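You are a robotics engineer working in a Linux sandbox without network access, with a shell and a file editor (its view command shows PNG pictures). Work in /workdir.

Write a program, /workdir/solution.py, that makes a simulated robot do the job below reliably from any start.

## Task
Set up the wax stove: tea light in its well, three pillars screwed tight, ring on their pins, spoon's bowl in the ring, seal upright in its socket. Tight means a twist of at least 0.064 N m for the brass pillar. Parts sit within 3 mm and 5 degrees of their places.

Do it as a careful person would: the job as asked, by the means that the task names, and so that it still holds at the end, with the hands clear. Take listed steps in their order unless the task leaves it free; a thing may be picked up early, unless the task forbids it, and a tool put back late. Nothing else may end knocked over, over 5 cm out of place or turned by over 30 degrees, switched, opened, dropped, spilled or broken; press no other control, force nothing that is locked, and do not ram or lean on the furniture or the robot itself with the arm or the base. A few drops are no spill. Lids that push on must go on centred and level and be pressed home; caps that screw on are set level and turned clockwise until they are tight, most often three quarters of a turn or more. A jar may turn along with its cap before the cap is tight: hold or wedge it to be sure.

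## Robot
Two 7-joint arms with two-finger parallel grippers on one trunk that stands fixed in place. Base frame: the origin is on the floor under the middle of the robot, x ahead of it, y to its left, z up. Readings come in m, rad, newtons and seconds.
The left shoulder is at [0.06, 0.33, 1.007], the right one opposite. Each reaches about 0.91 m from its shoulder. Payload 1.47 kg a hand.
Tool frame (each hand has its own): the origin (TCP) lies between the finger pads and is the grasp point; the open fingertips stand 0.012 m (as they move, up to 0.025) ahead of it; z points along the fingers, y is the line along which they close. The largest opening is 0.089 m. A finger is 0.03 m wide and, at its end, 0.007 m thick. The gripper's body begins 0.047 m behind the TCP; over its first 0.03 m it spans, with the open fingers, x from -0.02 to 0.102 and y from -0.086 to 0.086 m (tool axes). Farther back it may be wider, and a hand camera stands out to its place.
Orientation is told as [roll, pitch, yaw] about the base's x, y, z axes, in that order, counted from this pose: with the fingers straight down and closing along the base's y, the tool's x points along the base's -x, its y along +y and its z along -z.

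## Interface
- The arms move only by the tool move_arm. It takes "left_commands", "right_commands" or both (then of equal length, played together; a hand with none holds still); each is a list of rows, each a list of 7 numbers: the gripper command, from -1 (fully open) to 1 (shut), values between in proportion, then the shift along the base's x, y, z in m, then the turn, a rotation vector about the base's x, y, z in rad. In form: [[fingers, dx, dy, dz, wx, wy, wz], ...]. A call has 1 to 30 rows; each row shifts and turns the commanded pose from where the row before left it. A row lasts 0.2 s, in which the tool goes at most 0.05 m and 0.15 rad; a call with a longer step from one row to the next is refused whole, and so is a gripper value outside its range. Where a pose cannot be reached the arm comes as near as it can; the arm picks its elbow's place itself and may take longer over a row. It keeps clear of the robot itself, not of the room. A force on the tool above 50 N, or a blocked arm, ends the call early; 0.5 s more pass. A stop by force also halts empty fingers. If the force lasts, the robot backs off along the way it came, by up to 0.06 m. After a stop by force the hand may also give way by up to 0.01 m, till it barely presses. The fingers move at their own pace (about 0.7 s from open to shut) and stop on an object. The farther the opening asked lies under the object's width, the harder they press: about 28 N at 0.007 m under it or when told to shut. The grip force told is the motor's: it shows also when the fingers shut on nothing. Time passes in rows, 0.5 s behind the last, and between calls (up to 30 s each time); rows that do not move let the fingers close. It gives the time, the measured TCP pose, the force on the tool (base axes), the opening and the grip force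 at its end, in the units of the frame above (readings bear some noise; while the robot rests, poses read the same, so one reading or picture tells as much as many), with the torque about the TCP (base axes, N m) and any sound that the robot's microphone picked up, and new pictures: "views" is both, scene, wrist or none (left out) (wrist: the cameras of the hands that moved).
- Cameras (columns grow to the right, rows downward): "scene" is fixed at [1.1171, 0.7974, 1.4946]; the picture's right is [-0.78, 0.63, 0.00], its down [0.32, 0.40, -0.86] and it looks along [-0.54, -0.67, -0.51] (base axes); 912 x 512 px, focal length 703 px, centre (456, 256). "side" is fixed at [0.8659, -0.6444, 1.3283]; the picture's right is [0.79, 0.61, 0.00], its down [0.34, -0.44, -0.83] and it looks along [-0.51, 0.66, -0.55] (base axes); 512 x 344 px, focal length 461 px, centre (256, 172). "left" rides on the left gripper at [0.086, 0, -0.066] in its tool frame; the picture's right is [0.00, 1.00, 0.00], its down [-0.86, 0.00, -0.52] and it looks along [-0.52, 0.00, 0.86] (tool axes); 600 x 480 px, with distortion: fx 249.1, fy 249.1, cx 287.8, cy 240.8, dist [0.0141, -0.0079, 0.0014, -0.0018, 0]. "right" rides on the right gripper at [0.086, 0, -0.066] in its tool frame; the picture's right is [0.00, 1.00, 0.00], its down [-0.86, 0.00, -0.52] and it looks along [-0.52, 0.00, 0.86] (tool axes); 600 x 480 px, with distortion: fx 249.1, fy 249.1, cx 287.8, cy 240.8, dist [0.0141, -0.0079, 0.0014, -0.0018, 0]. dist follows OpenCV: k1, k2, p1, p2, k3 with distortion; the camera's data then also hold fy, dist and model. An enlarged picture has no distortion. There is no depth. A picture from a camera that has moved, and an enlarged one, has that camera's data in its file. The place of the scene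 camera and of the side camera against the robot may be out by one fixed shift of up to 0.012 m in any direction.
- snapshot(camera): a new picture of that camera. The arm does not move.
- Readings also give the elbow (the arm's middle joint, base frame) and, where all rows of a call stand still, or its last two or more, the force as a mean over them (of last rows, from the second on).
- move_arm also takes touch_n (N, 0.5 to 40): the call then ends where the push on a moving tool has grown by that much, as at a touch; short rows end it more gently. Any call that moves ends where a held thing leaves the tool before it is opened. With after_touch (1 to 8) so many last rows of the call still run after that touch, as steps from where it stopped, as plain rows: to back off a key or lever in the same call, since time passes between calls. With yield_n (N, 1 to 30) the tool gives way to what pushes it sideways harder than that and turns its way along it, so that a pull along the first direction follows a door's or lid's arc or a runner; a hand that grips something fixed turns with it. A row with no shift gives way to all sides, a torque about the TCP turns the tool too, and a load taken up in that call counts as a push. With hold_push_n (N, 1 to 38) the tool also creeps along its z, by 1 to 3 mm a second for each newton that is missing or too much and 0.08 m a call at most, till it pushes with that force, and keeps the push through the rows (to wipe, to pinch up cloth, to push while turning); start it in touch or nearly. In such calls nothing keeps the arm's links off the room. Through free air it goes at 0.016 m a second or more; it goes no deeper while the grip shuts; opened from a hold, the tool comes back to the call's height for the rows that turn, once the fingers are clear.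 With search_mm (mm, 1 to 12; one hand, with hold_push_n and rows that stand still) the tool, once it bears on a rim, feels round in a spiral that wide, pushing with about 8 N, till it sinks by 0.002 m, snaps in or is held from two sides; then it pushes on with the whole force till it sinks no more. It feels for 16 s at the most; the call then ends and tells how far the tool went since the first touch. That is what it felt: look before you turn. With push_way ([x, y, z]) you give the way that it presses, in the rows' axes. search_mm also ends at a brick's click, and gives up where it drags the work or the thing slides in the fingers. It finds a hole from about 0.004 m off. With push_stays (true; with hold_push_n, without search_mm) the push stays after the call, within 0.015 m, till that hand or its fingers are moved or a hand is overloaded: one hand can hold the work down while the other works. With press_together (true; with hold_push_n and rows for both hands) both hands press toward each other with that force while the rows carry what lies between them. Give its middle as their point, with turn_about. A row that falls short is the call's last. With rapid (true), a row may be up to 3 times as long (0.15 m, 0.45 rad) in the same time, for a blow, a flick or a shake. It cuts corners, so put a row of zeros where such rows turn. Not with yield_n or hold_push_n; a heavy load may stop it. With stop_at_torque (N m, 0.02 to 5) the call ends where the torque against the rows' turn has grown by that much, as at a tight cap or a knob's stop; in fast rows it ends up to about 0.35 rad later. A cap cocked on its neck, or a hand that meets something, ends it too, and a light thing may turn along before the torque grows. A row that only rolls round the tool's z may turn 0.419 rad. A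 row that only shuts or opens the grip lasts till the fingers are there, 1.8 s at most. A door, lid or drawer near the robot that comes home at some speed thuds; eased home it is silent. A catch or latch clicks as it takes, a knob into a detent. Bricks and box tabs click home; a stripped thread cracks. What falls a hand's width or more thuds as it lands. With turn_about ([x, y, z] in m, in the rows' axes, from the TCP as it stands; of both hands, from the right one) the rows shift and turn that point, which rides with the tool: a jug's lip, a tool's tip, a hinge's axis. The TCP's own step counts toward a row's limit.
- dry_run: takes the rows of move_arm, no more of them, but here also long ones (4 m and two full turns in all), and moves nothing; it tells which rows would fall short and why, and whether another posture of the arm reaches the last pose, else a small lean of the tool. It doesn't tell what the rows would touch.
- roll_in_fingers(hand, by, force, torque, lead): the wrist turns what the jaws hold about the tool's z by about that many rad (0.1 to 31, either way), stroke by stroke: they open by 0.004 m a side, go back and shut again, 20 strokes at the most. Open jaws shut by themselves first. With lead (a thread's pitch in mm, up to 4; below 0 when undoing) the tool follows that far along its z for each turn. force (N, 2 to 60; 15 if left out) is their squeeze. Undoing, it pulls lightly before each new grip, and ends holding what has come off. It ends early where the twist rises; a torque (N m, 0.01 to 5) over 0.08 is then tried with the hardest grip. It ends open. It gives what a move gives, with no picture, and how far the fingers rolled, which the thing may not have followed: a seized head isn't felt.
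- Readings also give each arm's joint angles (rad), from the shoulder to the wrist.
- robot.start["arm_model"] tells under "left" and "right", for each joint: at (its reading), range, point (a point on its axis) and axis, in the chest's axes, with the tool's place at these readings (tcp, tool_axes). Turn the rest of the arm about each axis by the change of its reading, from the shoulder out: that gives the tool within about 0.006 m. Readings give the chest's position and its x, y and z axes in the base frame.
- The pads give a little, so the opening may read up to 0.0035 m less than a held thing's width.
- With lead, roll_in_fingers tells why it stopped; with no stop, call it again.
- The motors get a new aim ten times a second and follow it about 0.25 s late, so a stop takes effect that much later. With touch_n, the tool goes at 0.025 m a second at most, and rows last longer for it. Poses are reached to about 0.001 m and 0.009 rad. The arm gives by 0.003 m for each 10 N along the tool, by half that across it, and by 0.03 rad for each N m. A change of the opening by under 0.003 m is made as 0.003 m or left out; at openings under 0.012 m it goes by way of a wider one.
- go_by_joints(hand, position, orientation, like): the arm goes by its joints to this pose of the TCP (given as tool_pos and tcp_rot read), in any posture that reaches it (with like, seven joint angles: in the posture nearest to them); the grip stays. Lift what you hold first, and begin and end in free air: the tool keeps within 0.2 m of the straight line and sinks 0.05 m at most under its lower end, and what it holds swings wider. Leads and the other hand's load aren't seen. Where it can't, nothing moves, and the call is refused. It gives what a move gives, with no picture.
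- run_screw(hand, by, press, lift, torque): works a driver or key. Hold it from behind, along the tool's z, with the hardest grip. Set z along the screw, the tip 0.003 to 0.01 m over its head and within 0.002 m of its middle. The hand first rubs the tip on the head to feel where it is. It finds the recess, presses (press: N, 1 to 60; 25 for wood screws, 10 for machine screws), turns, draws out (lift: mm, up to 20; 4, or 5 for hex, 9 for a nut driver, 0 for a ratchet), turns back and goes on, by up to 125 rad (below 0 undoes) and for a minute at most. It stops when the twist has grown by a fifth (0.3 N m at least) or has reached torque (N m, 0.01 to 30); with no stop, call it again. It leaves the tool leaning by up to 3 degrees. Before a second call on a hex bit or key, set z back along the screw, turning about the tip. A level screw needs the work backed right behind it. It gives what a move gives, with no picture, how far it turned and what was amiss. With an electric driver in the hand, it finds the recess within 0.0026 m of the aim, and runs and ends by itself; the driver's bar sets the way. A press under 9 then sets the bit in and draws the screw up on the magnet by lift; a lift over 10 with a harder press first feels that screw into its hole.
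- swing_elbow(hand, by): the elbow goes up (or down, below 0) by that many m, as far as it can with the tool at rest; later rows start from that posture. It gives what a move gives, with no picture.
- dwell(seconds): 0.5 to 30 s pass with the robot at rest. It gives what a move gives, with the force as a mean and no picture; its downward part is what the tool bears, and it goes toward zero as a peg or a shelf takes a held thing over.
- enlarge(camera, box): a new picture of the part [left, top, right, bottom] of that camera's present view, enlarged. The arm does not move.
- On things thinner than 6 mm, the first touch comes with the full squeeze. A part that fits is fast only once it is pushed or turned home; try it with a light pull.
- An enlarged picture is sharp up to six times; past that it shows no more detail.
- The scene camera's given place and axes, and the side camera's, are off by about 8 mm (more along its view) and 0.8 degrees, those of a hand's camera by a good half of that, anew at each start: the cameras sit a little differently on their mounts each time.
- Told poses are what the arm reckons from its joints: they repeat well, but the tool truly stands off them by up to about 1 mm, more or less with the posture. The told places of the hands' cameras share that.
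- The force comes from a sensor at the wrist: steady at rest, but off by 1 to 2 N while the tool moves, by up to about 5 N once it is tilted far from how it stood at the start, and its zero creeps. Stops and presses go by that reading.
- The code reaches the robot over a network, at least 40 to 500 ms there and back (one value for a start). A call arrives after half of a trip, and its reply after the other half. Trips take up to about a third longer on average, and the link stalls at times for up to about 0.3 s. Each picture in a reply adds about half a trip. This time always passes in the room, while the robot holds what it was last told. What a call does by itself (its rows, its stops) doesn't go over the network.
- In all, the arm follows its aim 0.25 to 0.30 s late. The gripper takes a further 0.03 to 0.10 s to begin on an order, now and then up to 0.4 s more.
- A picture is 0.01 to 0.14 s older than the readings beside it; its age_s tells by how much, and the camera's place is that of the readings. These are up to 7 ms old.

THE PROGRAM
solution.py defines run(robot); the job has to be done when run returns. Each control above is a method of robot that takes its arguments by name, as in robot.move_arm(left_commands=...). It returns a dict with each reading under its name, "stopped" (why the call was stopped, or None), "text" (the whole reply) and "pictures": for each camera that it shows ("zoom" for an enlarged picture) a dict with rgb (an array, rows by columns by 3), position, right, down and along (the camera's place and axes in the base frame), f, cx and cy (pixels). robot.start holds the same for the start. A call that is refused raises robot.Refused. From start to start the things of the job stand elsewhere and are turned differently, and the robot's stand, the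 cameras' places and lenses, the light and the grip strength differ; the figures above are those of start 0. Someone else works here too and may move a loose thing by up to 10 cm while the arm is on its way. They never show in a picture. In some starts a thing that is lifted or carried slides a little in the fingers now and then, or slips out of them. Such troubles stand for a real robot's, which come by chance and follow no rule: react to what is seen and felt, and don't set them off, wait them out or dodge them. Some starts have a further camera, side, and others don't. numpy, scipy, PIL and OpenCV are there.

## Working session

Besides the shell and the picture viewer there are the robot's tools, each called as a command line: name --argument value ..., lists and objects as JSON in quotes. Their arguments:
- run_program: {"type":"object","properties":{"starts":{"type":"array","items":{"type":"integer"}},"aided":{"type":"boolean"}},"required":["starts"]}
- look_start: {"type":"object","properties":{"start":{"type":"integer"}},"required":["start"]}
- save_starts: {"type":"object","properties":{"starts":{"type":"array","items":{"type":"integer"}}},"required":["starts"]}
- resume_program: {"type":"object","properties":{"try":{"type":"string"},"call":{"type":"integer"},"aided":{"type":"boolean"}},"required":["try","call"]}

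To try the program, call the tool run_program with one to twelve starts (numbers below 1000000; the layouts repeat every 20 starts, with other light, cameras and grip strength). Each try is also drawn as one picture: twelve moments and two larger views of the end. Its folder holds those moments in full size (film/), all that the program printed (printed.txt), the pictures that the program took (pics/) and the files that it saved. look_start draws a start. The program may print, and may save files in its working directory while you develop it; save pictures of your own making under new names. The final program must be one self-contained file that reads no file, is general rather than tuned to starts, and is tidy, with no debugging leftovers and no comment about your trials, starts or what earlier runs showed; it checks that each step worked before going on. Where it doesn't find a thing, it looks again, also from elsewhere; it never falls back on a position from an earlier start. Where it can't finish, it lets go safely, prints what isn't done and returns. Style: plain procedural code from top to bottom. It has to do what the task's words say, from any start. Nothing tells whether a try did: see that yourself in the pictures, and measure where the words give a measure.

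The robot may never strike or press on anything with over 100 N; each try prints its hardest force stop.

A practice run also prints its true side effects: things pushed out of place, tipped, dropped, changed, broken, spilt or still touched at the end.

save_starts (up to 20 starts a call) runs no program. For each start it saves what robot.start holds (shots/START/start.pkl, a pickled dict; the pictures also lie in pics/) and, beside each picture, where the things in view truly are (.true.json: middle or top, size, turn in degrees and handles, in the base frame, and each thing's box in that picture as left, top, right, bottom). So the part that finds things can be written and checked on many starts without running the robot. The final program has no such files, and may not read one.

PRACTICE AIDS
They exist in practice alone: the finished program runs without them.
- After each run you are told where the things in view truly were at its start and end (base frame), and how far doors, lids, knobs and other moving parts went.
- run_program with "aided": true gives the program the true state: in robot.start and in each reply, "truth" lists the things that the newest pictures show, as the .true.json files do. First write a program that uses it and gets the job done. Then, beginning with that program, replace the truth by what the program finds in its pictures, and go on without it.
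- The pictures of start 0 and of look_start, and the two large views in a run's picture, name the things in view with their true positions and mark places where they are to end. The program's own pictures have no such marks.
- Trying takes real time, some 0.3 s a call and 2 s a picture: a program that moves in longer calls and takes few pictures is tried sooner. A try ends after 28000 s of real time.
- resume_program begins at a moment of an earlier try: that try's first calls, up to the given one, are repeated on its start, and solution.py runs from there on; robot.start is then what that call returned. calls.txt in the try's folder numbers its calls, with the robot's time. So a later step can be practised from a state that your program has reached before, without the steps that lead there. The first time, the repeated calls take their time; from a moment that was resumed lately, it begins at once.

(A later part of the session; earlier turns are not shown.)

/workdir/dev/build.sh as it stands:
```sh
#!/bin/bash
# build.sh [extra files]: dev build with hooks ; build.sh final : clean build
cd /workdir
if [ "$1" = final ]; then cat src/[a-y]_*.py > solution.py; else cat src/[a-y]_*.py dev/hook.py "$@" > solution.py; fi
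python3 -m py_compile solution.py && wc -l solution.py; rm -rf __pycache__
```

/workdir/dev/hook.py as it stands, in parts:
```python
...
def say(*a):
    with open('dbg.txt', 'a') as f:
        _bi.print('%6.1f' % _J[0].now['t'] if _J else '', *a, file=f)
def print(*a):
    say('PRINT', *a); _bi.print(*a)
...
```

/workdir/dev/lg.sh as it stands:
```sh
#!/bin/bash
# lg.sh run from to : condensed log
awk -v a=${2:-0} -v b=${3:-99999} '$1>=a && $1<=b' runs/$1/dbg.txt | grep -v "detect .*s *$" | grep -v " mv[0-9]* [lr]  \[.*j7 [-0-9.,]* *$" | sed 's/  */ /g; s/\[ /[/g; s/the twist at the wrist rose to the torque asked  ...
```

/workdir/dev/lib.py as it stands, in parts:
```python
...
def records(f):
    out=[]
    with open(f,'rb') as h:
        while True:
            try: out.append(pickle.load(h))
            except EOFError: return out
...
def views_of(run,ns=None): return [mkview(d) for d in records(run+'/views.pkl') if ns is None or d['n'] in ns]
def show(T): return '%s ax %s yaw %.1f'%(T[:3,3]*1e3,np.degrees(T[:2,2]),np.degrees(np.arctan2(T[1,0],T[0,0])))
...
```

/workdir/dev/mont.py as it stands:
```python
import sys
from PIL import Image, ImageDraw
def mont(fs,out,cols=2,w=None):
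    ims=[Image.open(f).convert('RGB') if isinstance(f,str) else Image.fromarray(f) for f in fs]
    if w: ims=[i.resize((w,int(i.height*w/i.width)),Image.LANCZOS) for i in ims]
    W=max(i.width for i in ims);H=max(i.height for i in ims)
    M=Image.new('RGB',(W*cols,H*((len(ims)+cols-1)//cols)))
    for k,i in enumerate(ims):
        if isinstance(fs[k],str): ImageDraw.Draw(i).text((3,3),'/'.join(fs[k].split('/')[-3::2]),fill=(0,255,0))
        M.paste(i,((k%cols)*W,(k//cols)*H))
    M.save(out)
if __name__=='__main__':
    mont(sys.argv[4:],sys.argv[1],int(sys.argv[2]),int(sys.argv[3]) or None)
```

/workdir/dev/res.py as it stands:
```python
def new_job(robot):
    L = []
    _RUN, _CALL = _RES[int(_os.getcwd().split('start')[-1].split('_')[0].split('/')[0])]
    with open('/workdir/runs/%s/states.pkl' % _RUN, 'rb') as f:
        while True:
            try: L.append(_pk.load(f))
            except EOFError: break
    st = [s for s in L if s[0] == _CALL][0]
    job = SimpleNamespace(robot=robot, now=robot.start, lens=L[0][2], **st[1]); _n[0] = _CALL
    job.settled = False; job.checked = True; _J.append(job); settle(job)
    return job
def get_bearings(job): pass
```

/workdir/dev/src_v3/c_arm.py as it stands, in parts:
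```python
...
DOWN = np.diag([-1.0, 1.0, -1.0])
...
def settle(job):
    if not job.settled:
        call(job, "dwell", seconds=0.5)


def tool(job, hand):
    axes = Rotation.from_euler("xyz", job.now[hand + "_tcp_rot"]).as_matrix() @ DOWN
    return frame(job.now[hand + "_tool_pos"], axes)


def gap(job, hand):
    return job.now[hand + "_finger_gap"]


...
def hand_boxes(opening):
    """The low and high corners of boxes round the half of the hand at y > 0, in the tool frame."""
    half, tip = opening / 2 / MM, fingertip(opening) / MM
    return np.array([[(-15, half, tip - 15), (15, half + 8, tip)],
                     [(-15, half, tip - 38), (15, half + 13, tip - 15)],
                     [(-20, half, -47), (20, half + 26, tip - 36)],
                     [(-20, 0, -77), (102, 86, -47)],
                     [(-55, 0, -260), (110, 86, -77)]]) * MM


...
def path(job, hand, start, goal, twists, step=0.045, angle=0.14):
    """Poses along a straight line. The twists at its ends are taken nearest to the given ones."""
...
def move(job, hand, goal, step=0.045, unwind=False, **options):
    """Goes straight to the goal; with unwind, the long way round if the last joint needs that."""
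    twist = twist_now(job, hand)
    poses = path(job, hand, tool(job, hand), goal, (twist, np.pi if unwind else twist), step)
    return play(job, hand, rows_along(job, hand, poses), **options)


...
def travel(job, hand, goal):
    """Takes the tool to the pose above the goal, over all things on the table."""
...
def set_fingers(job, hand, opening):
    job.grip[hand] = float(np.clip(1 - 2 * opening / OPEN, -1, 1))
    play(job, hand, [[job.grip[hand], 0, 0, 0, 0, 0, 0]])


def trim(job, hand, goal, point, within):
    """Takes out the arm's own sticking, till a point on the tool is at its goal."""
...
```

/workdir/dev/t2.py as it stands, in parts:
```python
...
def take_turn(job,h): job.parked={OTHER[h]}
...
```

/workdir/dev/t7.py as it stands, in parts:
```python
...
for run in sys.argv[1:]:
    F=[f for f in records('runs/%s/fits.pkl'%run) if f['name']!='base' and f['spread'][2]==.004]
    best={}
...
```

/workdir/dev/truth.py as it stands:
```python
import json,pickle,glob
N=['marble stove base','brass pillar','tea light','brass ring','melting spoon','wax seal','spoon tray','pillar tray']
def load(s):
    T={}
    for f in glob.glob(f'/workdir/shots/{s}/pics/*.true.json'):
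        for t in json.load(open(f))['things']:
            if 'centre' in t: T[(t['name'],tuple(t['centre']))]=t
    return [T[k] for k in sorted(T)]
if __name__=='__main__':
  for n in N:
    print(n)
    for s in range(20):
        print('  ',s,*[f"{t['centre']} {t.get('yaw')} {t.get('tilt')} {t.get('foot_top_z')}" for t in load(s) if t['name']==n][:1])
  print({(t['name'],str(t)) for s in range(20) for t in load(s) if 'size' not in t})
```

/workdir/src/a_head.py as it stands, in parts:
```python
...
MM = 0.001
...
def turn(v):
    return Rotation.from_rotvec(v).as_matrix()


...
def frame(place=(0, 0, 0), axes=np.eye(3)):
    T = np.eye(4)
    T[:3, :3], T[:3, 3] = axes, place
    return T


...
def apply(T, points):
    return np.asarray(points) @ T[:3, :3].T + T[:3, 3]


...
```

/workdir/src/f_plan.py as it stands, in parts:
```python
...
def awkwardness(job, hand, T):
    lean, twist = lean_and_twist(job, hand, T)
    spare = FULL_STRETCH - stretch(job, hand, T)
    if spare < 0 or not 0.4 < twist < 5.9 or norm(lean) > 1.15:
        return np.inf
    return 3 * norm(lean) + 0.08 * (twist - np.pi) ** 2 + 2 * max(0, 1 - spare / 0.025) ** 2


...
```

View /tmp/m.png

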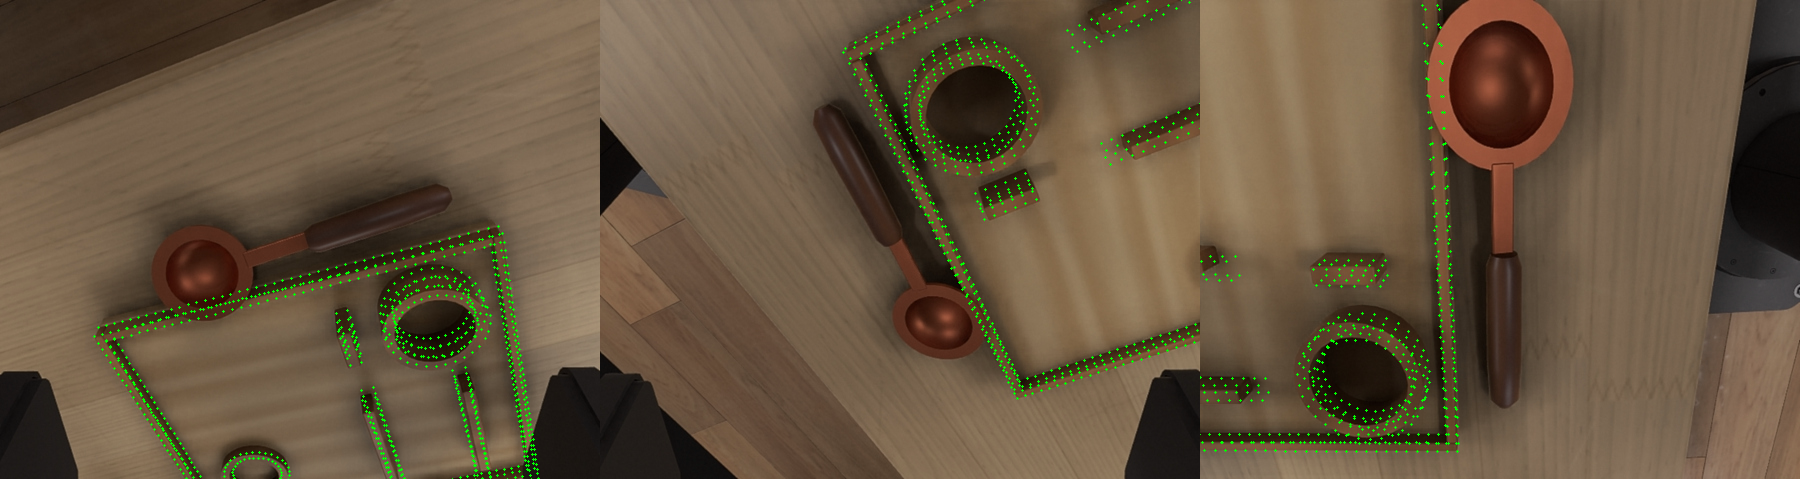

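```bash
cd /workdir && grep BRING runs/016_start102/dbg.txt | head -3; cat > dev/x2.py <<'E'

def assemble(job):
    hand = 'right'
    take_turn(job, hand)
    tray = [T for n, T in job.fixed if n == 'fittings'][0]
    for label, F, edge, top in (('slab', job.base, np.array([0.045, -0.05, 0]), 0.0), ('tray', tray, np.array([-0.03, 0.08, 0.016]), 0)):
        out = F[:3, :3] @ (Y * np.sign(edge[1])); e = apply(F, edge)
        best = min((awkwardness(job, hand, frame(e, F[:3, :3] @ turn(a * Z) @ DOWN)), a) for a in (0, np.pi))
        R = F[:3, :3] @ turn(best[1] * Z) @ DOWN
        first = True
        for d in (20, 16, 14, 13, 12, 11, 10, 9, 8, 7, 5):
            p = e + out * (d + 8.5) * MM
            P = frame(np.r_[p[:2], e[2] + 0.025 + 0.005], R)
            if first:
                travel(job, hand, P); set_fingers(job, hand, 0.017); first = False
            move(job, hand, P, 0.02); trim(job, hand, P, np.zeros(3), 0.4 * MM)
            f0 = np.array(job.now[hand + '_contact_force'])
            s = move(job, hand, frame(np.r_[p[:2], job.table + 0.025 + 0.0015], R), 0.003, touch_n=3)
            settle(job)
            T = tool(job, hand)
            say('PROFILE', label, d, 'avail %.1f' % (((T[:3, 3] - e) @ out - gap(job, hand) / 2) * 1e3), 'depth %.1f' % ((e[2] - T[2, 3] + 0.025) * 1e3), 'stop' if s else 'free', np.array(job.now[hand + '_contact_force']) - f0)
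            move(job, hand, P, 0.02)
E
echo "_RES={102:('016_start102',CALL)}" | sed "s/CALL/$(grep BRING runs/016_start102/dbg.txt | head -1 | awk '{print $NF}')/" > /tmp/x2.py; cat /tmp/x2.py; dev/build.sh dev/res.py /tmp/x2.py dev/x2.py
```

```text
  84.0 BRING tea light after call 50
 151.2 BRING pillar after call 89
 316.0 BRING pillar after call 138
_RES={102:('016_start102',50)}
1573 solution.py
```

resume_program --try "016_start102" --call 50 --aided true

```text
start 102: the program ran to its end; ended at 345 s after 197 calls; force stops 0; side effects: none; picture: runs/019_start102/film.png
truly, at the start (base frame, m): marble stove base middle [0.46, 0.138, 0.774], turned 12.0 degrees; tea light middle [0.447, 0.309, 0.775], turned 156.0 degrees; brass ring middle [0.533, -0.048, 0.783], turned -93.0 degrees; melting spoon middle [0.425, -0.079, 0.783], turned 85.0 degrees; wax seal middle [0.562, -0.229, 0.801], turned 176.0 degrees; brass pillar middle [0.533, 0.41, 0.796], turned -104.0 degrees; brass pillar middle [0.52, 0.357, 0.796], turned -104.0 degrees; brass pillar middle [0.506, 0.303, 0.796], turned -104.0 degrees; spoon tray middle [0.502, -0.087, 0.772], turned -93.0 degrees; pillar tray middle [0.486, 0.365, 0.767], turned -104.0 degrees; brush cap middle [0.65, -0.207, 0.768], turned 10.0 degrees; mixing saucer middle [0.675, -0.34, 0.768], turned -90.0 degrees; water brush middle [0.712, 0.022, 0.769], turned -89.0 degrees
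truly, at the end (base frame, m): marble stove base middle [0.46, 0.138, 0.774], turned 12.0 degrees; tea light middle [0.447, 0.309, 0.775], turned 156.0 degrees; brass ring middle [0.533, -0.048, 0.783], turned -93.0 degrees; melting spoon middle [0.425, -0.079, 0.783], turned 85.0 degrees; wax seal middle [0.562, -0.229, 0.801], turned 176.0 degrees; brass pillar middle [0.533, 0.41, 0.796], turned -104.0 degrees; brass pillar middle [0.52, 0.357, 0.796], turned -104.0 degrees; brass pillar middle [0.506, 0.303, 0.796], turned -104.0 degrees; pillar tray middle [0.486, 0.365, 0.767], turned -104.0 degrees
The wax stove is set up.
```

```bash
cd /workdir && grep PROFILE runs/019_start102/dbg.txt
```

```text
 103.5 PROFILE slab 20 avail 19.9 depth 21.0 free [ 0.   0.3 -0.2]
 117.8 PROFILE slab 16 avail 16.3 depth 21.0 free [0.4 0.1 0.2]
 127.0 PROFILE slab 14 avail 13.5 depth 7.9 stop [-0.1 -0.2  0.3]
 140.7 PROFILE slab 13 avail 13.1 depth 7.9 stop [0.2 0.2 0.4]
 154.2 PROFILE slab 12 avail 11.9 depth 7.8 stop [ 0.2  0.4 -0.1]
 165.5 PROFILE slab 11 avail 10.4 depth 8.1 stop [0.2 0.  0.3]
 179.2 PROFILE slab 10 avail 9.6 depth 7.9 stop [0.3 0.3 0.6]
 192.9 PROFILE slab 9 avail 9.7 depth 8.0 stop [-0.1 -0.5  0. ]
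 199.8 PROFILE slab 8 avail 8.2 depth 7.8 stop [-0.5  0.4  0.7]
 206.1 PROFILE slab 7 avail 7.6 depth 2.1 stop [ 0.3 -0.1  0.1]
 214.5 PROFILE slab 5 avail 4.9 depth 0.1 stop [0.2 0.1 0.6]
 227.7 PROFILE tray 20 avail 20.7 depth 12.2 stop [0.1 0.2 0.3]
 234.9 PROFILE tray 16 avail 16.5 depth 12.2 stop [ 0.1 -0.2  0.3]
 249.0 PROFILE tray 14 avail 14.2 depth 12.2 stop [-0.4 -0.1  0.3]
 262.4 PROFILE tray 13 avail 12.7 depth 7.3 stop [-0.2  0.3  0.3]
 269.2 PROFILE tray 12 avail 12.3 depth 7.0 stop [-0.1  0.4  0. ]
 282.7 PROFILE tray 11 avail 11.3 depth 6.8 stop [ 0.1 -0.1  0.1]
 289.4 PROFILE tray 10 avail 10.6 depth 6.9 stop [0.4 0.1 0.4]
 303.0 PROFILE tray 9 avail 9.3 depth 7.1 stop [0.  0.2 0.1]
 316.5 PROFILE tray 8 avail 8.6 depth 6.7 stop [ 0.  -0.2  0. ]
 330.2 PROFILE tray 7 avail 7.7 depth 7.1 stop [-0.1  0.1  0.1]
 338.6 PROFILE tray 5 avail 5.6 depth -0.7 stop [0.  0.3 0.5]
```

```bash
cd /workdir
python3 - <<'E'
import re
p='src/c_arm.py'; s=open(p).read()
s=s.replace("""[(-15, half, tip - 15), (15, half + 8, tip)],
                     [(-15, half, tip - 38), (15, half + 13, tip - 15)],""","""[(-15, half, tip - 7), (15, half + 7.5, tip)],
                     [(-15, half, tip - 38), (15, half + 14, tip - 7)],""")
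open(p,'w').write(s)
E
cat dev/t2.py; time python3 dev/t2.py $(seq 0 19) 2>&1 | cut -c1-200 | tail -110
```

```text
exec(open('dev/lib.py').read())
import time
def within_reach(*a): return True
def take_turn(job,h): job.parked={OTHER[h]}
for s in map(int,sys.argv[1:]):
    tr=truth(s); g=lambda n:[t for t in tr if t['name']==n]
    P=lambda t,z=None: frame(np.r_[t['centre'][:2],t['foot_top_z'][0] if z is None else z])@spin(np.radians(t['yaw']))
    job=SimpleNamespace(shoulder={h:np.array([.06,.33*SIDE[h],1.007]) for h in SIDE},parked={'right'},table=.759,base=P(g('marble stove base')[0],.781),fixed=[],felt=[],done=[],
      loose={'tea light':[P(t) for t in g('tea light')],'pillar':[P(t) for t in g('brass pillar')],'ring':[P(t) for t in g('brass ring')],'spoon':[P(t,t['centre'][2])@frame(axes=turn(Y*np.radians(t['tilt'])))@frame([-.0425,0,.0018]) for t in g('melting spoon')],'seal':[P(t) for t in g('wax seal')]})
    for t in g('pillar tray')+g('spoon tray'): job.fixed+=[('tray',P(t)),('tray floor',P(t))]
    for t in g('spoon tray'): job.fixed+=[('fittings',P(t))]
    line=[]
    for name,places in STEPS:
        places=list(places)
        while places:
            t0=time.time(); out=plan(job,name,job.loose[name],places)
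            if out is None: line.append(name+' NONE'); places.pop(); continue
            h,gr,seat=out; a,b=gr.source@inv(gr.held),job.base@seat@inv(gr.held)
            line.append('%s b%.0f %s %.0fs c%.0f l%.1f/%.1f t%.1f/%.1f'%(name[:3],1e3*(fingertip(gr.width)-gr.point[2]),h[0],time.time()-t0,gr.cost,norm(lean_and_twist(job,h,a)[0]),norm(lean_and_twist(job,h,b)[0]),lean_and_twist(job,h,a)[1],lean_and_twist(job,h,b)[1]))
            job.loose[name]=[T for T in job.loose[name] if T is not gr.source]; job.done.append((name,seat)); places=[p for p in places if norm(p[:3,3]-seat[:3,3])>MM]
    print(s,' | '.join(line),flush=True)
0 tea b5 l 1s c1 l0.0/0.0 t1.8/2.5 | pil b25 l 1s c0 l0.0/0.0 t2.1/3.1 | pil b25 l 1s c0 l0.0/0.0 t2.0/2.8 | pil b12 l 1s c3 l0.3/0.3 t3.0/2.6 | rin b6 r 0s c4 l0.0/0.0 t0.5/3.1 | spo b7 r 0s c2 l0.0/
1 tea b5 l 1s c0 l0.0/0.0 t3.3/3.4 | pil b25 l 1s c0 l0.0/0.0 t2.1/3.1 | pil b25 l 1s c0 l0.0/0.0 t2.0/3.2 | pil b25 l 0s c0 l0.0/0.0 t2.9/3.4 | rin b6 r 0s c4 l0.0/0.0 t2.9/2.6 | spo b7 r 0s c1 l0.2/
2 tea b2 l 1s c4 l0.0/0.0 t3.2/2.3 | pil b25 l 2s c0 l0.0/0.0 t4.2/3.1 | pil b25 l 1s c0 l0.0/0.0 t4.1/3.2 | pil b25 l 0s c0 l0.0/0.0 t3.2/3.2 | rin b6 l 0s c4 l0.0/0.0 t3.8/3.4 | spo b2 l 0s c8 l0.2/
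3 tea b5 l 1s c1 l0.0/0.0 t3.1/3.3 | pil b25 l 1s c0 l0.0/0.0 t2.1/3.2 | pil b25 l 1s c0 l0.0/0.0 t2.0/3.2 | pil b25 l 0s c0 l0.0/0.0 t2.9/3.2 | rin b6 l 0s c4 l0.0/0.0 t3.6/2.2 | spo b7 l 0s c0 l0.0/
4 tea b5 l 1s c1 l0.0/0.0 t2.8/2.4 | pil b25 l 1s c0 l0.0/0.0 t4.1/3.1 | pil b25 l 1s c0 l0.0/0.0 t4.2/3.2 | pil b25 l 0s c0 l0.0/0.0 t3.3/3.4 | rin b6 r 0s c4 l0.0/0.0 t3.5/3.8 | spoon NONE | sea b14
5 tea b5 l 1s c0 l0.0/0.0 t3.4/3.9 | pil b25 l 1s c0 l0.0/0.0 t2.2/3.1 | pil b25 l 1s c0 l0.0/0.0 t2.1/3.2 | pil b25 l 0s c0 l0.0/0.0 t3.0/2.9 | rin b6 r 0s c4 l0.0/0.0 t3.3/2.5 | spo b2 r 0s c4 l0.5/
6 tea b5 l 1s c1 l0.0/0.0 t3.2/4.0 | pil b25 l 1s c0 l0.0/0.0 t2.0/3.2 | pil b25 l 1s c0 l0.0/0.0 t2.1/3.2 | pil b25 l 0s c0 l0.0/0.0 t3.0/2.9 | rin b6 l 0s c4 l0.0/0.0 t4.0/2.9 | spoon NONE | sea b14
7 tea b2 l 0s c3 l0.0/0.0 t3.9/2.2 | pil b25 l 1s c0 l0.0/0.0 t1.9/3.1 | pil b25 l 1s c0 l0.0/0.0 t2.0/3.1 | pil b25 l 0s c0 l0.0/0.0 t3.3/3.2 | rin b6 r 0s c3 l0.0/0.0 t1.9/2.5 | spoon NONE | sea b14
8 tea b2 l 1s c3 l0.0/0.0 t0.5/3.1 | pil b25 l 1s c0 l0.0/0.0 t2.0/3.1 | pil b25 l 1s c0 l0.0/0.0 t1.9/3.1 | pil b25 l 0s c0 l0.0/0.0 t3.0/3.0 | rin b6 l 0s c4 l0.0/0.0 t3.9/4.1 | spo b2 r 0s c4 l0.2/
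9 tea b5 l 4s c1 l0.0/0.0 t3.5/2.6 | pil b25 l 1s c0 l0.0/0.0 t2.3/3.2 | pil b25 l 1s c0 l0.0/0.0 t2.2/3.3 | pil b25 l 0s c0 l0.0/0.0 t3.3/3.4 | rin b6 l 0s c4 l0.0/0.0 t1.0/2.6 | spo b7 l 0s c0 l0.0/
10 tea b5 l 1s c1 l0.0/0.0 t3.2/3.5 | pil b25 l 1s c0 l0.0/0.0 t4.2/3.1 | pil b25 l 1s c0 l0.0/0.0 t4.3/3.2 | pil b25 l 0s c0 l0.0/0.0 t3.2/3.4 | rin b6 l 0s c4 l0.0/0.0 t3.8/2.5 | spo b7 l 0s c0 l0.0
11 tea b5 l 1s c0 l0.0/0.0 t2.6/4.0 | pil b25 l 1s c0 l0.0/0.0 t1.9/3.2 | pil b25 l 1s c0 l0.0/0.0 t1.8/3.1 | pil b25 l 0s c0 l0.0/0.0 t3.0/3.1 | rin b6 r 0s c3 l0.0/0.0 t1.8/2.9 | spo b2 r 0s c7 l0.0
12 tea b5 l 1s c1 l0.0/0.0 t3.5/2.9 | pil b25 l 1s c0 l0.0/0.0 t4.2/3.2 | pil b25 l 1s c0 l0.0/0.0 t4.3/3.2 | pil b25 l 0s c0 l0.0/0.0 t3.2/3.1 | rin b6 l 0s c4 l0.0/0.0 t1.0/3.0 | spo b7 r 0s c1 l0.0
13 tea b5 l 1s c0 l0.0/0.0 t0.6/3.7 | pil b25 l 1s c0 l0.0/0.0 t2.3/3.1 | pil b25 l 1s c0 l0.0/0.0 t2.2/3.4 | pil b25 l 0s c0 l0.0/0.0 t3.1/2.9 | rin b6 r 0s c4 l0.0/0.0 t3.1/2.6 | spo b7 r 0s c3 l0.2
14 tea b5 l 1s c1 l0.0/0.0 t3.5/3.8 | pil b25 l 1s c0 l0.0/0.0 t2.2/3.2 | pil b25 l 1s c0 l0.0/0.0 t2.1/3.1 | pil b25 l 0s c0 l0.0/0.0 t3.2/2.9 | rin b6 r 0s c4 l0.0/0.0 t3.2/2.2 | spoon NONE | sea b1
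15 tea b5 l 1s c1 l0.0/0.0 t3.3/2.3 | pil b25 l 1s c0 l0.0/0.0 t1.9/3.1 | pil b25 l 1s c0 l0.0/0.0 t1.8/3.1 | pil b25 l 0s c0 l0.0/0.0 t3.3/3.2 | rin b6 l 0s c6 l0.0/0.0 t4.3/3.8 | spo b7 l 0s c1 l0.0
16 tea b5 l 1s c1 l0.0/0.0 t3.1/3.6 | pil b25 l 1s c0 l0.0/0.0 t4.2/3.2 | pil b25 l 1s c0 l0.0/0.0 t4.3/2.9 | pil b25 l 0s c0 l0.0/0.0 t3.2/3.4 | rin b6 l 0s c4 l0.0/0.0 t3.7/2.6 | spo b7 l 0s c0 l0.0
17 tea b5 l 1s c1 l0.0/0.0 t3.4/3.5 | pil b25 l 1s c0 l0.0/0.0 t2.0/3.2 | pil b25 l 1s c0 l0.0/0.0 t1.9/3.2 | pil b25 l 0s c0 l0.0/0.0 t3.0/3.4 | rin b6 l 0s c4 l0.0/0.0 t4.1/2.5 | spo b2 l 0s c17 l0.
18 tea b5 l 1s c1 l0.0/0.0 t1.5/2.8 | pil b25 l 1s c0 l0.0/0.0 t4.4/3.1 | pil b25 l 1s c0 l0.0/0.0 t1.8/2.9 | pil b25 l 0s c0 l0.0/0.0 t3.3/3.4 | rin b6 r 0s c3 l0.0/0.0 t1.7/2.2 | spoon NONE | sea b1
19 tea b5 l 1s c1 l0.0/0.0 t3.1/4.0 | pil b25 l 1s c0 l0.0/0.0 t4.2/3.2 | pil b25 l 1s c0 l0.0/0.0 t4.1/3.1 | pil b25 l 0s c0 l0.0/0.0 t3.2/3.2 | rin b6 r 0s c3 l0.0/0.0 t1.8/2.8 | spo b2 r 0s c9 l0.0
real	1m29.908s
user	1m29.150s
sys	0m0.805s
```

```bash
cd /workdir && for r in runs/01[1-6]_start*; do s=${r##*start}; echo "L$((s%20)) $r $(grep -h 'PLAN spoon' $r/dbg.txt | head -1 | cut -c8-130)"; done | sort -V | cut -c1-190; cat > /tmp/a.py <<'E'
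exec(open('dev/lib.py').read())
ims=[]
for L in (4,6,7,14,18,17,19,2):
    for r in sorted(glob.glob('runs/01[1-6]_start*'))[::-1]:
        if int(r.split('start')[1])%20==L and os.path.exists(r+'/fits.pkl'):
            F=[f for f in records(r+'/fits.pkl') if f['name']=='spoon' and len(f['views'])==1]
            if F:
                v=views_of(r,F[0]['views'])[0]; im=v.rgb.copy(); cv2.putText(im,'L%d %s'%(L,r[5:]),(5,20),0,.6,(255,255,0),2); ims.append(cv2.resize(im,(450,360))); print(L,r,show(F[0]['T'])); break
while len(ims)%4: ims.append(ims[0]*0)
cv2.imwrite('/tmp/m.png',np.vstack([np.hstack(ims[i:i+4]) for i in range(0,len(ims),4)])[...,::-1])
E
python3 /tmp/a.py
```

```text
L0 runs/016_start100 PLAN spoon right 0.3s cost 1.9 open 26 held [64.   0.  20.7] ax [-0.3 -0.5] yaw -180.0 seat [-42.    0.   57.5] ax [0. 0.] 
L1 runs/011_start41 PLAN spoon right 0.7s cost 0.9 open 26 held [64.  -0.2 20.2] ax [-0.8  3.4] yaw 180.0 seat [-42.    0.   57.5] ax [0. 0.] y
L1 runs/013_start61 
L1 runs/015_start61 PLAN spoon right 0.4s cost 1.0 open 26 held [64.  -0.2 20.3] ax [-0.6  3.1] yaw -180.0 seat [-42.    0.   57.5] ax [0. 0.] 
L1 runs/016_start101 PLAN spoon right 0.5s cost 0.9 open 26 held [64.  -0.1 20.9] ax [-0.1  2.7] yaw 180.0 seat [-42.    0.   57.5] ax [0. 0.] y
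L2 runs/011_start42 
L2 runs/013_start62 
L2 runs/015_start62 PLAN spoon right 0.6s cost 4.9 open 17 held [ 53.6   0.  -12.8] ax [-36.1  -0.3] yaw -180.0 seat [-42.    0.   57.5] ax [0.
L2 runs/016_start102 PLAN spoon right 0.4s cost 5.2 open 17 held [ 53.6   0.  -12.7] ax [-36.   -0.7] yaw -180.0 seat [-42.    0.   57.5] ax [0.
L3 runs/011_start43 PLAN spoon right 0.3s cost 0.3 open 26 held [63.8  0.  12. ] ax [-8.  -0.5] yaw 180.0 seat [-42.    0.   57.5] ax [0. 0.] y
L3 runs/016_start103 
L4 runs/011_start64 PLAN spoon right 0.6s cost 8.4 open 56 held [ 4.9 -0.  20.5] ax [5.5 1.5] yaw -0.0 seat [-42.    0.   57.5] ax [0. 0.] yaw 
L4 runs/016_start104 PLAN spoon right 0.4s cost 8.5 open 56 held [ 4.9 -0.  20.5] ax [5.7 1.6] yaw -0.0 seat [-42.    0.   57.5] ax [0. 0.] yaw 
L5 runs/011_start45 PLAN spoon right 0.7s cost 4.4 open 26 held [74.9 -0.1 44.5] ax [14.2  2.8] yaw -180.0 seat [-42.    0.   57.5] ax [0. 0.] 
L5 runs/012_start45 
L5 runs/013_start65 
L5 runs/015_start65 PLAN spoon right 0.5s cost 5.5 open 26 held [74.9 -0.2 44.2] ax [13.9  2.9] yaw 180.0 seat [-42.    0.   57.5] ax [0. 0.] y
L5 runs/016_start105 PLAN spoon right 0.3s cost 5.9 open 26 held [74.9 -0.1 44.2] ax [13.9  2.7] yaw -180.0 seat [-42.    0.   57.5] ax [0. 0.] 
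L6 runs/015_start66 PLAN spoon right 0.5s cost 3.0 open 26 held [84.4  0.2 57.6] ax [21.6 -3. ] yaw 180.0 seat [-42.    0.   57.5] ax [0. 0.] y
L6 runs/016_start106 PLAN spoon right 0.4s cost 3.2 open 26 held [95.8  0.2 61.4] ax [21.1 -3.6] yaw -180.0 seat [-42.    0.   57.5] ax [0. 0.] 
L7 runs/011_start47 PLAN spoon right 0.6s cost 4.9 open 17 held [63.7 -0.6 15.6] ax [-8.7 11.6] yaw -180.0 seat [-42.    0.   57.5] ax [0. 0.] 
L7 runs/016_start107 PLAN spoon right 0.4s cost 6.3 open 17 held [63.7 -0.7 15.4] ax [-8.8 12.3] yaw 180.0 seat [-42.    0.   57.5] ax [0. 0.] y
L8 runs/011_start48 PLAN spoon right 0.5s cost 2.3 open 21 held [103.9  -0.5  12.8] ax [-4.4  9.2] yaw 180.0 seat [-42.    0.   57.5] ax [0. 0.
L9 runs/011_start49 PLAN spoon right 0.5s cost 0.3 open 26 held [64.   0.1 20.6] ax [-0.4 -1.2] yaw 180.0 seat [-42.    0.   57.5] ax [0. 0.] y
L10 runs/013_start50 
L10 runs/014_start50 PLAN spoon right 0.7s cost 0.3 open 26 held [64.   0.  20.7] ax [-0.3 -0.9] yaw -180.0 seat [-42.    0.   57.5] ax [0. 0.] 
L11 runs/013_start51 
L11 runs/015_start51 PLAN spoon right 0.6s cost 7.5 open 26 held [-64.   -0.   19.5] ax [5.4 0.9] yaw -0.0 seat [-42.    0.   57.5] ax [0. 0.] y
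L12 runs/013_start52 
L12 runs/015_start52 PLAN spoon right 0.7s cost 1.4 open 26 held [92.   0.  18.7] ax [-1.5 -0.8] yaw 180.0 seat [-42.    0.   57.5] ax [0. 0.] y
L13 runs/013_start53 
L13 runs/015_start53 PLAN spoon right 1.1s cost 1.8 open 26 held [89.8 -0.3 38. ] ax [10.6  5.1] yaw -180.0 seat [-42.    0.   57.5] ax [0. 0.] 
L14 runs/013_start54 
L14 runs/015_start54 PLAN spoon right 0.5s cost 4.6 open 26 held [63.4  0.5 31.6] ax [ 5.4 -8.9] yaw -180.0 seat [-42.    0.   57.5] ax [0. 0.] 
L15 runs/013_start55 
L15 runs/015_start55 PLAN spoon right 0.3s cost 1.1 open 26 held [64.   0.1 20.9] ax [-0.1 -1. ] yaw 180.0 seat [-42.    0.   57.5] ax [0. 0.] y
L16 runs/013_start56 
L16 runs/015_start56 PLAN spoon right 0.5s cost 0.3 open 26 held [64.  -0.  20.7] ax [-0.3  0.5] yaw -180.0 seat [-42.    0.   57.5] ax [0. 0.] 
L17 runs/013_start57 
L17 runs/015_start57 PLAN spoon right 0.6s cost 0.6 open 26 held [64.   1.2 14.4] ax [ -5.3 -22.4] yaw 180.0 seat [-42.    0.   57.5] ax [0. 0.]
L18 runs/013_start58 
L18 runs/015_start58 
4 runs/016_start104 [502.6  -68.94 772.5 ] ax [-1.66 -5.28] yaw -100.1
6 runs/016_start106 [ 394.94 -168.23  771.94] ax [-7.69 -0.74] yaw -18.3
7 runs/016_start107 [ 494.04 -252.15  773.62] ax [-14.12   4.46] yaw 94.5
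14 runs/015_start54 [ 489.69 -162.46  774.12] ax [-10.73   1.89] yaw -72.5
17 runs/015_start57 [ 384.25 -157.09  773.21] ax [-21.06  14.98] yaw -136.9
2 runs/016_start102 [ 421.41 -120.65  788.4 ] ax [1.2  5.17] yaw 84.9
```

View /tmp/m.png

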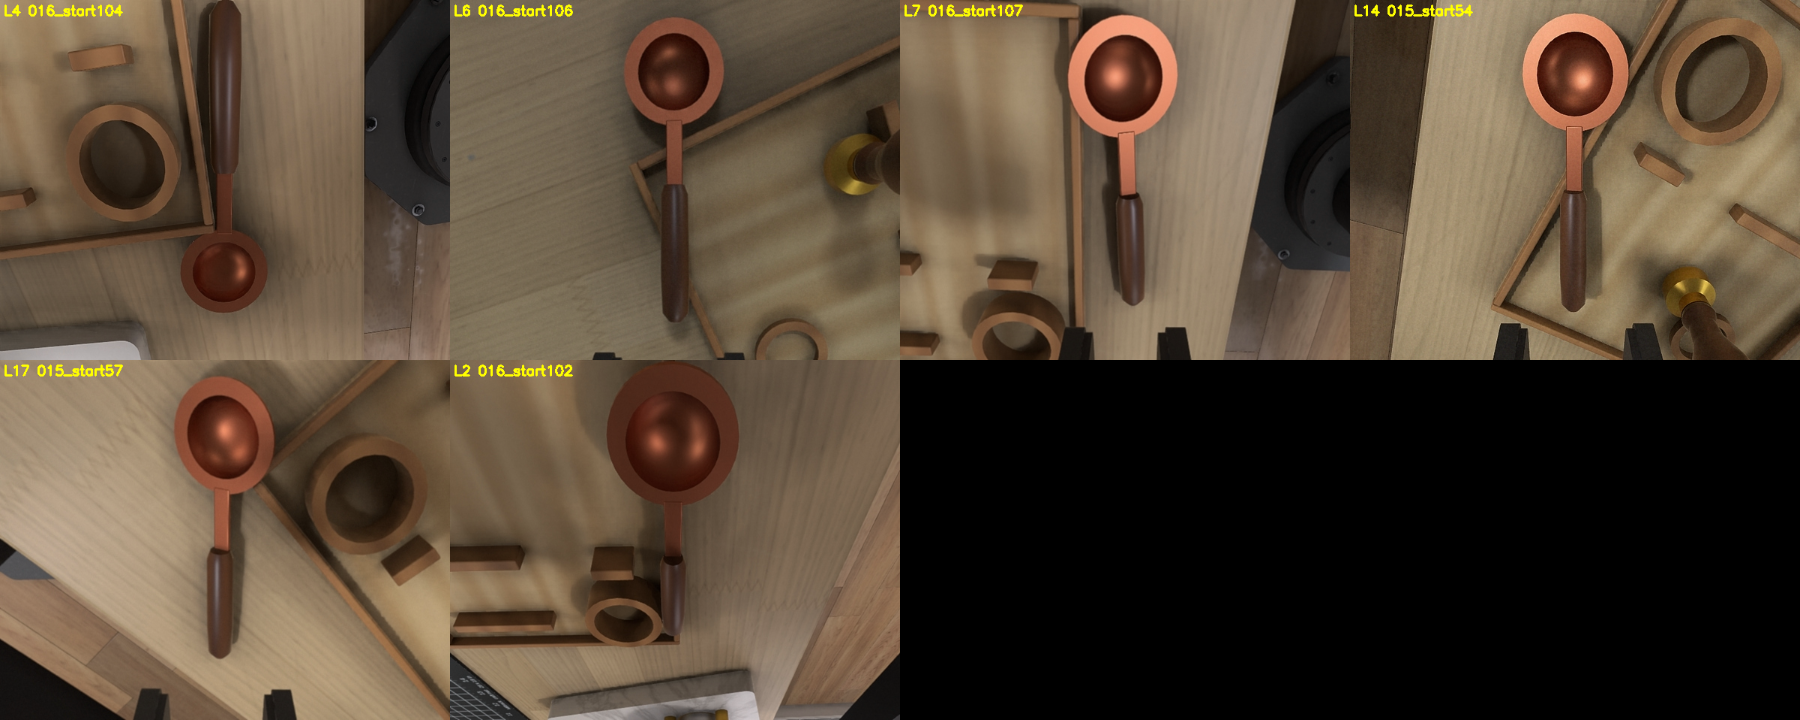

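```bash
cd /workdir && grep -n "drop" dev/src_v3/*.py; sed -n '/^HOLDS = /,/^}/p' dev/src_v3/b_parts.py; grep -n "BRING spoon" runs/016_start104/dbg.txt runs/011_start64/dbg.txt; a=$(grep -m1 "BRING spoon" runs/011_start64/dbg.txt | awk '{print $1}'); dev/lg.sh 011_start64 $a $(echo "$a+130" | bc) 200 | grep -v detect;  a=$(grep -m1 "BRING spoon" runs/016_start104/dbg.txt | awk '{print $1}'); dev/lg.sh 016_start104 $a 9999 200 | grep "TRUE\|PRINT\|PLAN\|DROP\|TOUCH\|load"
```

```text
dev/src_v3/b_parts.py:137:def hold(point, width, leans, beyonds, along=None, aside=0, cost=0, drop=0):
dev/src_v3/b_parts.py:142:    Where the fingertips come to rest before the part does, it is let go by `drop` too high.
dev/src_v3/b_parts.py:146:                           beyonds=np.array(beyonds) * MM, aside=aside * MM, drop=drop * MM)
dev/src_v3/b_parts.py:156:    + [hold(0.85 * Z, 41.8, [0], [4], X, aside=5, cost=8, drop=3.2)],
dev/src_v3/f_plan.py:60:                yield SimpleNamespace(name=name, held=held, point=point, width=way.width, drop=way.drop,
dev/src_v3/f_plan.py:76:        pose = raised(job.base @ seat @ inv(grip.held), 3 * grip.drop)
dev/src_v3/g_steps.py:241:    entry, rest = (ENTRY[name], THREAD if name == "pillar" else grip.drop) if direct else (0, 0)
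HOLDS = {
    "tea light": [hold(12 * Z, 38, (0, 0.25), (5, 2), aside=7)],
    "pillar": [hold(45 * Z, 11.8, [0], [24.9]), hold(40 * Z, 11.8, (0.3, 0.6), [12], cost=3)],
    "ring": [hold(3.5 * Z, 77.6, (0, 0.2), [2.5])],
    "spoon": [hold((x, 0, 3.1), 12, (0, 0.25, 0.5), (7, 4, 2.5), X, cost=(x - 64) / 25)
              for x in (64, 78, 92, 104)]
    + [hold(0.85 * Z, 41.8, [0], [4], X, aside=5, cost=8, drop=3.2)],
    "seal": [hold(67 * Z, 23.7, (0, 0.3, 0.6), [14])],
}
runs/016_start104/dbg.txt:344: 769.8 BRING spoon after call 357
runs/016_start104/dbg.txt:367: 801.4 BRING spoon after call 376
runs/011_start64/dbg.txt:223: 614.0 BRING spoon after call 249
 778.0 PLAN spoon right 0.4s cost 8.5 open 56 held [4.9 -0. 20.5] [5.7 1.6] yaw -0.0 seat [-42. 0. 57.5] ax [0. 0.] yaw 160.2 lean 0.00 tw 5.42 st 0.442 lean 0.10 tw 2.64 st 0.595
 798.7 TRUE in hand spoon [47. 1.2 26.4] est [47.2 0.3 26.1] tilt 5 z 0.781 call 374
 798.7 DROP spoon up 0.69
 800.1 TRUE in hand spoon [31.1 12.4 141.7] est [47.2 0.3 26.1] tilt 20 z 0.767 call 375
 801.4 TRUE in hand spoon [31.7 10.1 141.5] est [47.2 0.3 26.1] tilt 5 z 0.767 call 376
 801.4 PRINT Setback: the spoon left the fingers
 811.5 PLAN spoon right 0.5s cost 8.2 open 56 held [5.1 0. 20.5] [-5.2 -0.3] yaw 180.0 seat [-42. 0. 57.5] ax [0. 0.] yaw -170.1 lean 0.00 tw 2.23 st 0.438 lean 0.09 tw 5.27 st 0.615
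 828.4 TRUE in hand spoon [-36.7 -1.2 26.6] est [-36.7 -0. 26.4] tilt 5 z 0.782 call 394
 834.8 TRUE in hand spoon [-37.2 0.9 25.9] est [-36.7 -0. 26.4] tilt 0 z 0.886 call 396
 835.9 load [398] [5.4 -0.1 20.7] [-5.6 0.1] yaw 180.0 moved [0. -0.1 0. ] q 0.95 max 0.95 n 1 ERR [0.8 0. -0.5] t0
 839.1 load [402] [5.4 -0.1 20.7] [-5.7 0.2] yaw 180.0 moved [0. 0. -0.] q 0.95 max 0.95 n 1 ERR [1.2 -0.5 -0. ] t0
 843.8 #406 mv10 r touch_n=3 [611.2 97.1 864.4] F [0.0, -0.5, 0.7] gap 42.0 row 9: TOUCH
 867.2 PLAN seal right 0.4s cost 0.1 open 38 held [0. 0. 77.9] [-0. -0.] yaw 9.6 seat [58. 0. -10.] ax [0. 0.] yaw 120.0 lean 0.00 tw 3.05 st 0.431 lean 0.00 tw 3.06 st 0.564
 880.1 TRUE in hand seal [-0.7 -1.3 37. ] est [0.1 -0. 35.5] tilt 0 z 0.817 call 433
 881.5 DROP seal travel 0.32
 883.2 TRUE in hand seal [-41.9 62.2 142.5] est [0.1 -0. 35.5] tilt 1 z 0.81 call 435
 884.4 PRINT Setback: the seal left the fingers
 892.7 PLAN seal right 0.3s cost 0.1 open 38 held [0. 0. 77.9] [-0. -0.] yaw 10.2 seat [58. 0. -10.] ax [0. 0.] yaw 120.0 lean 0.00 tw 3.20 st 0.459 lean 0.00 tw 3.05 st 0.564
 913.7 TRUE in hand seal [-0.7 -0.1 37.9] est [-0.1 -0. 36.2] tilt 0 z 0.824 call 460
 918.0 load [464] [0.1 -0.3 78. ] [-0.2 0.2] yaw 8.0 moved [0.1 -0.2 -0.2] q 0.98 max 0.98 n 1 ERR [1.1 -0.4 1.4] t0
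 923.5 load [468] [0.1 -0.3 78.1] [-0.3 0.2] yaw 8.0 moved [0.1 0.1 0.1] q 0.91 max 0.91 n 1 ERR [0.9 -0. 1.4] t0
 933.9 #478 mv10 r touch_n=3 [604.8 -5.1 851.1] F [0.2, -0.4, 0.3] gap 22.8 row 9: TOUCH
 949.6 PRINT The wax stove is set up.bash: bc: command not found
```

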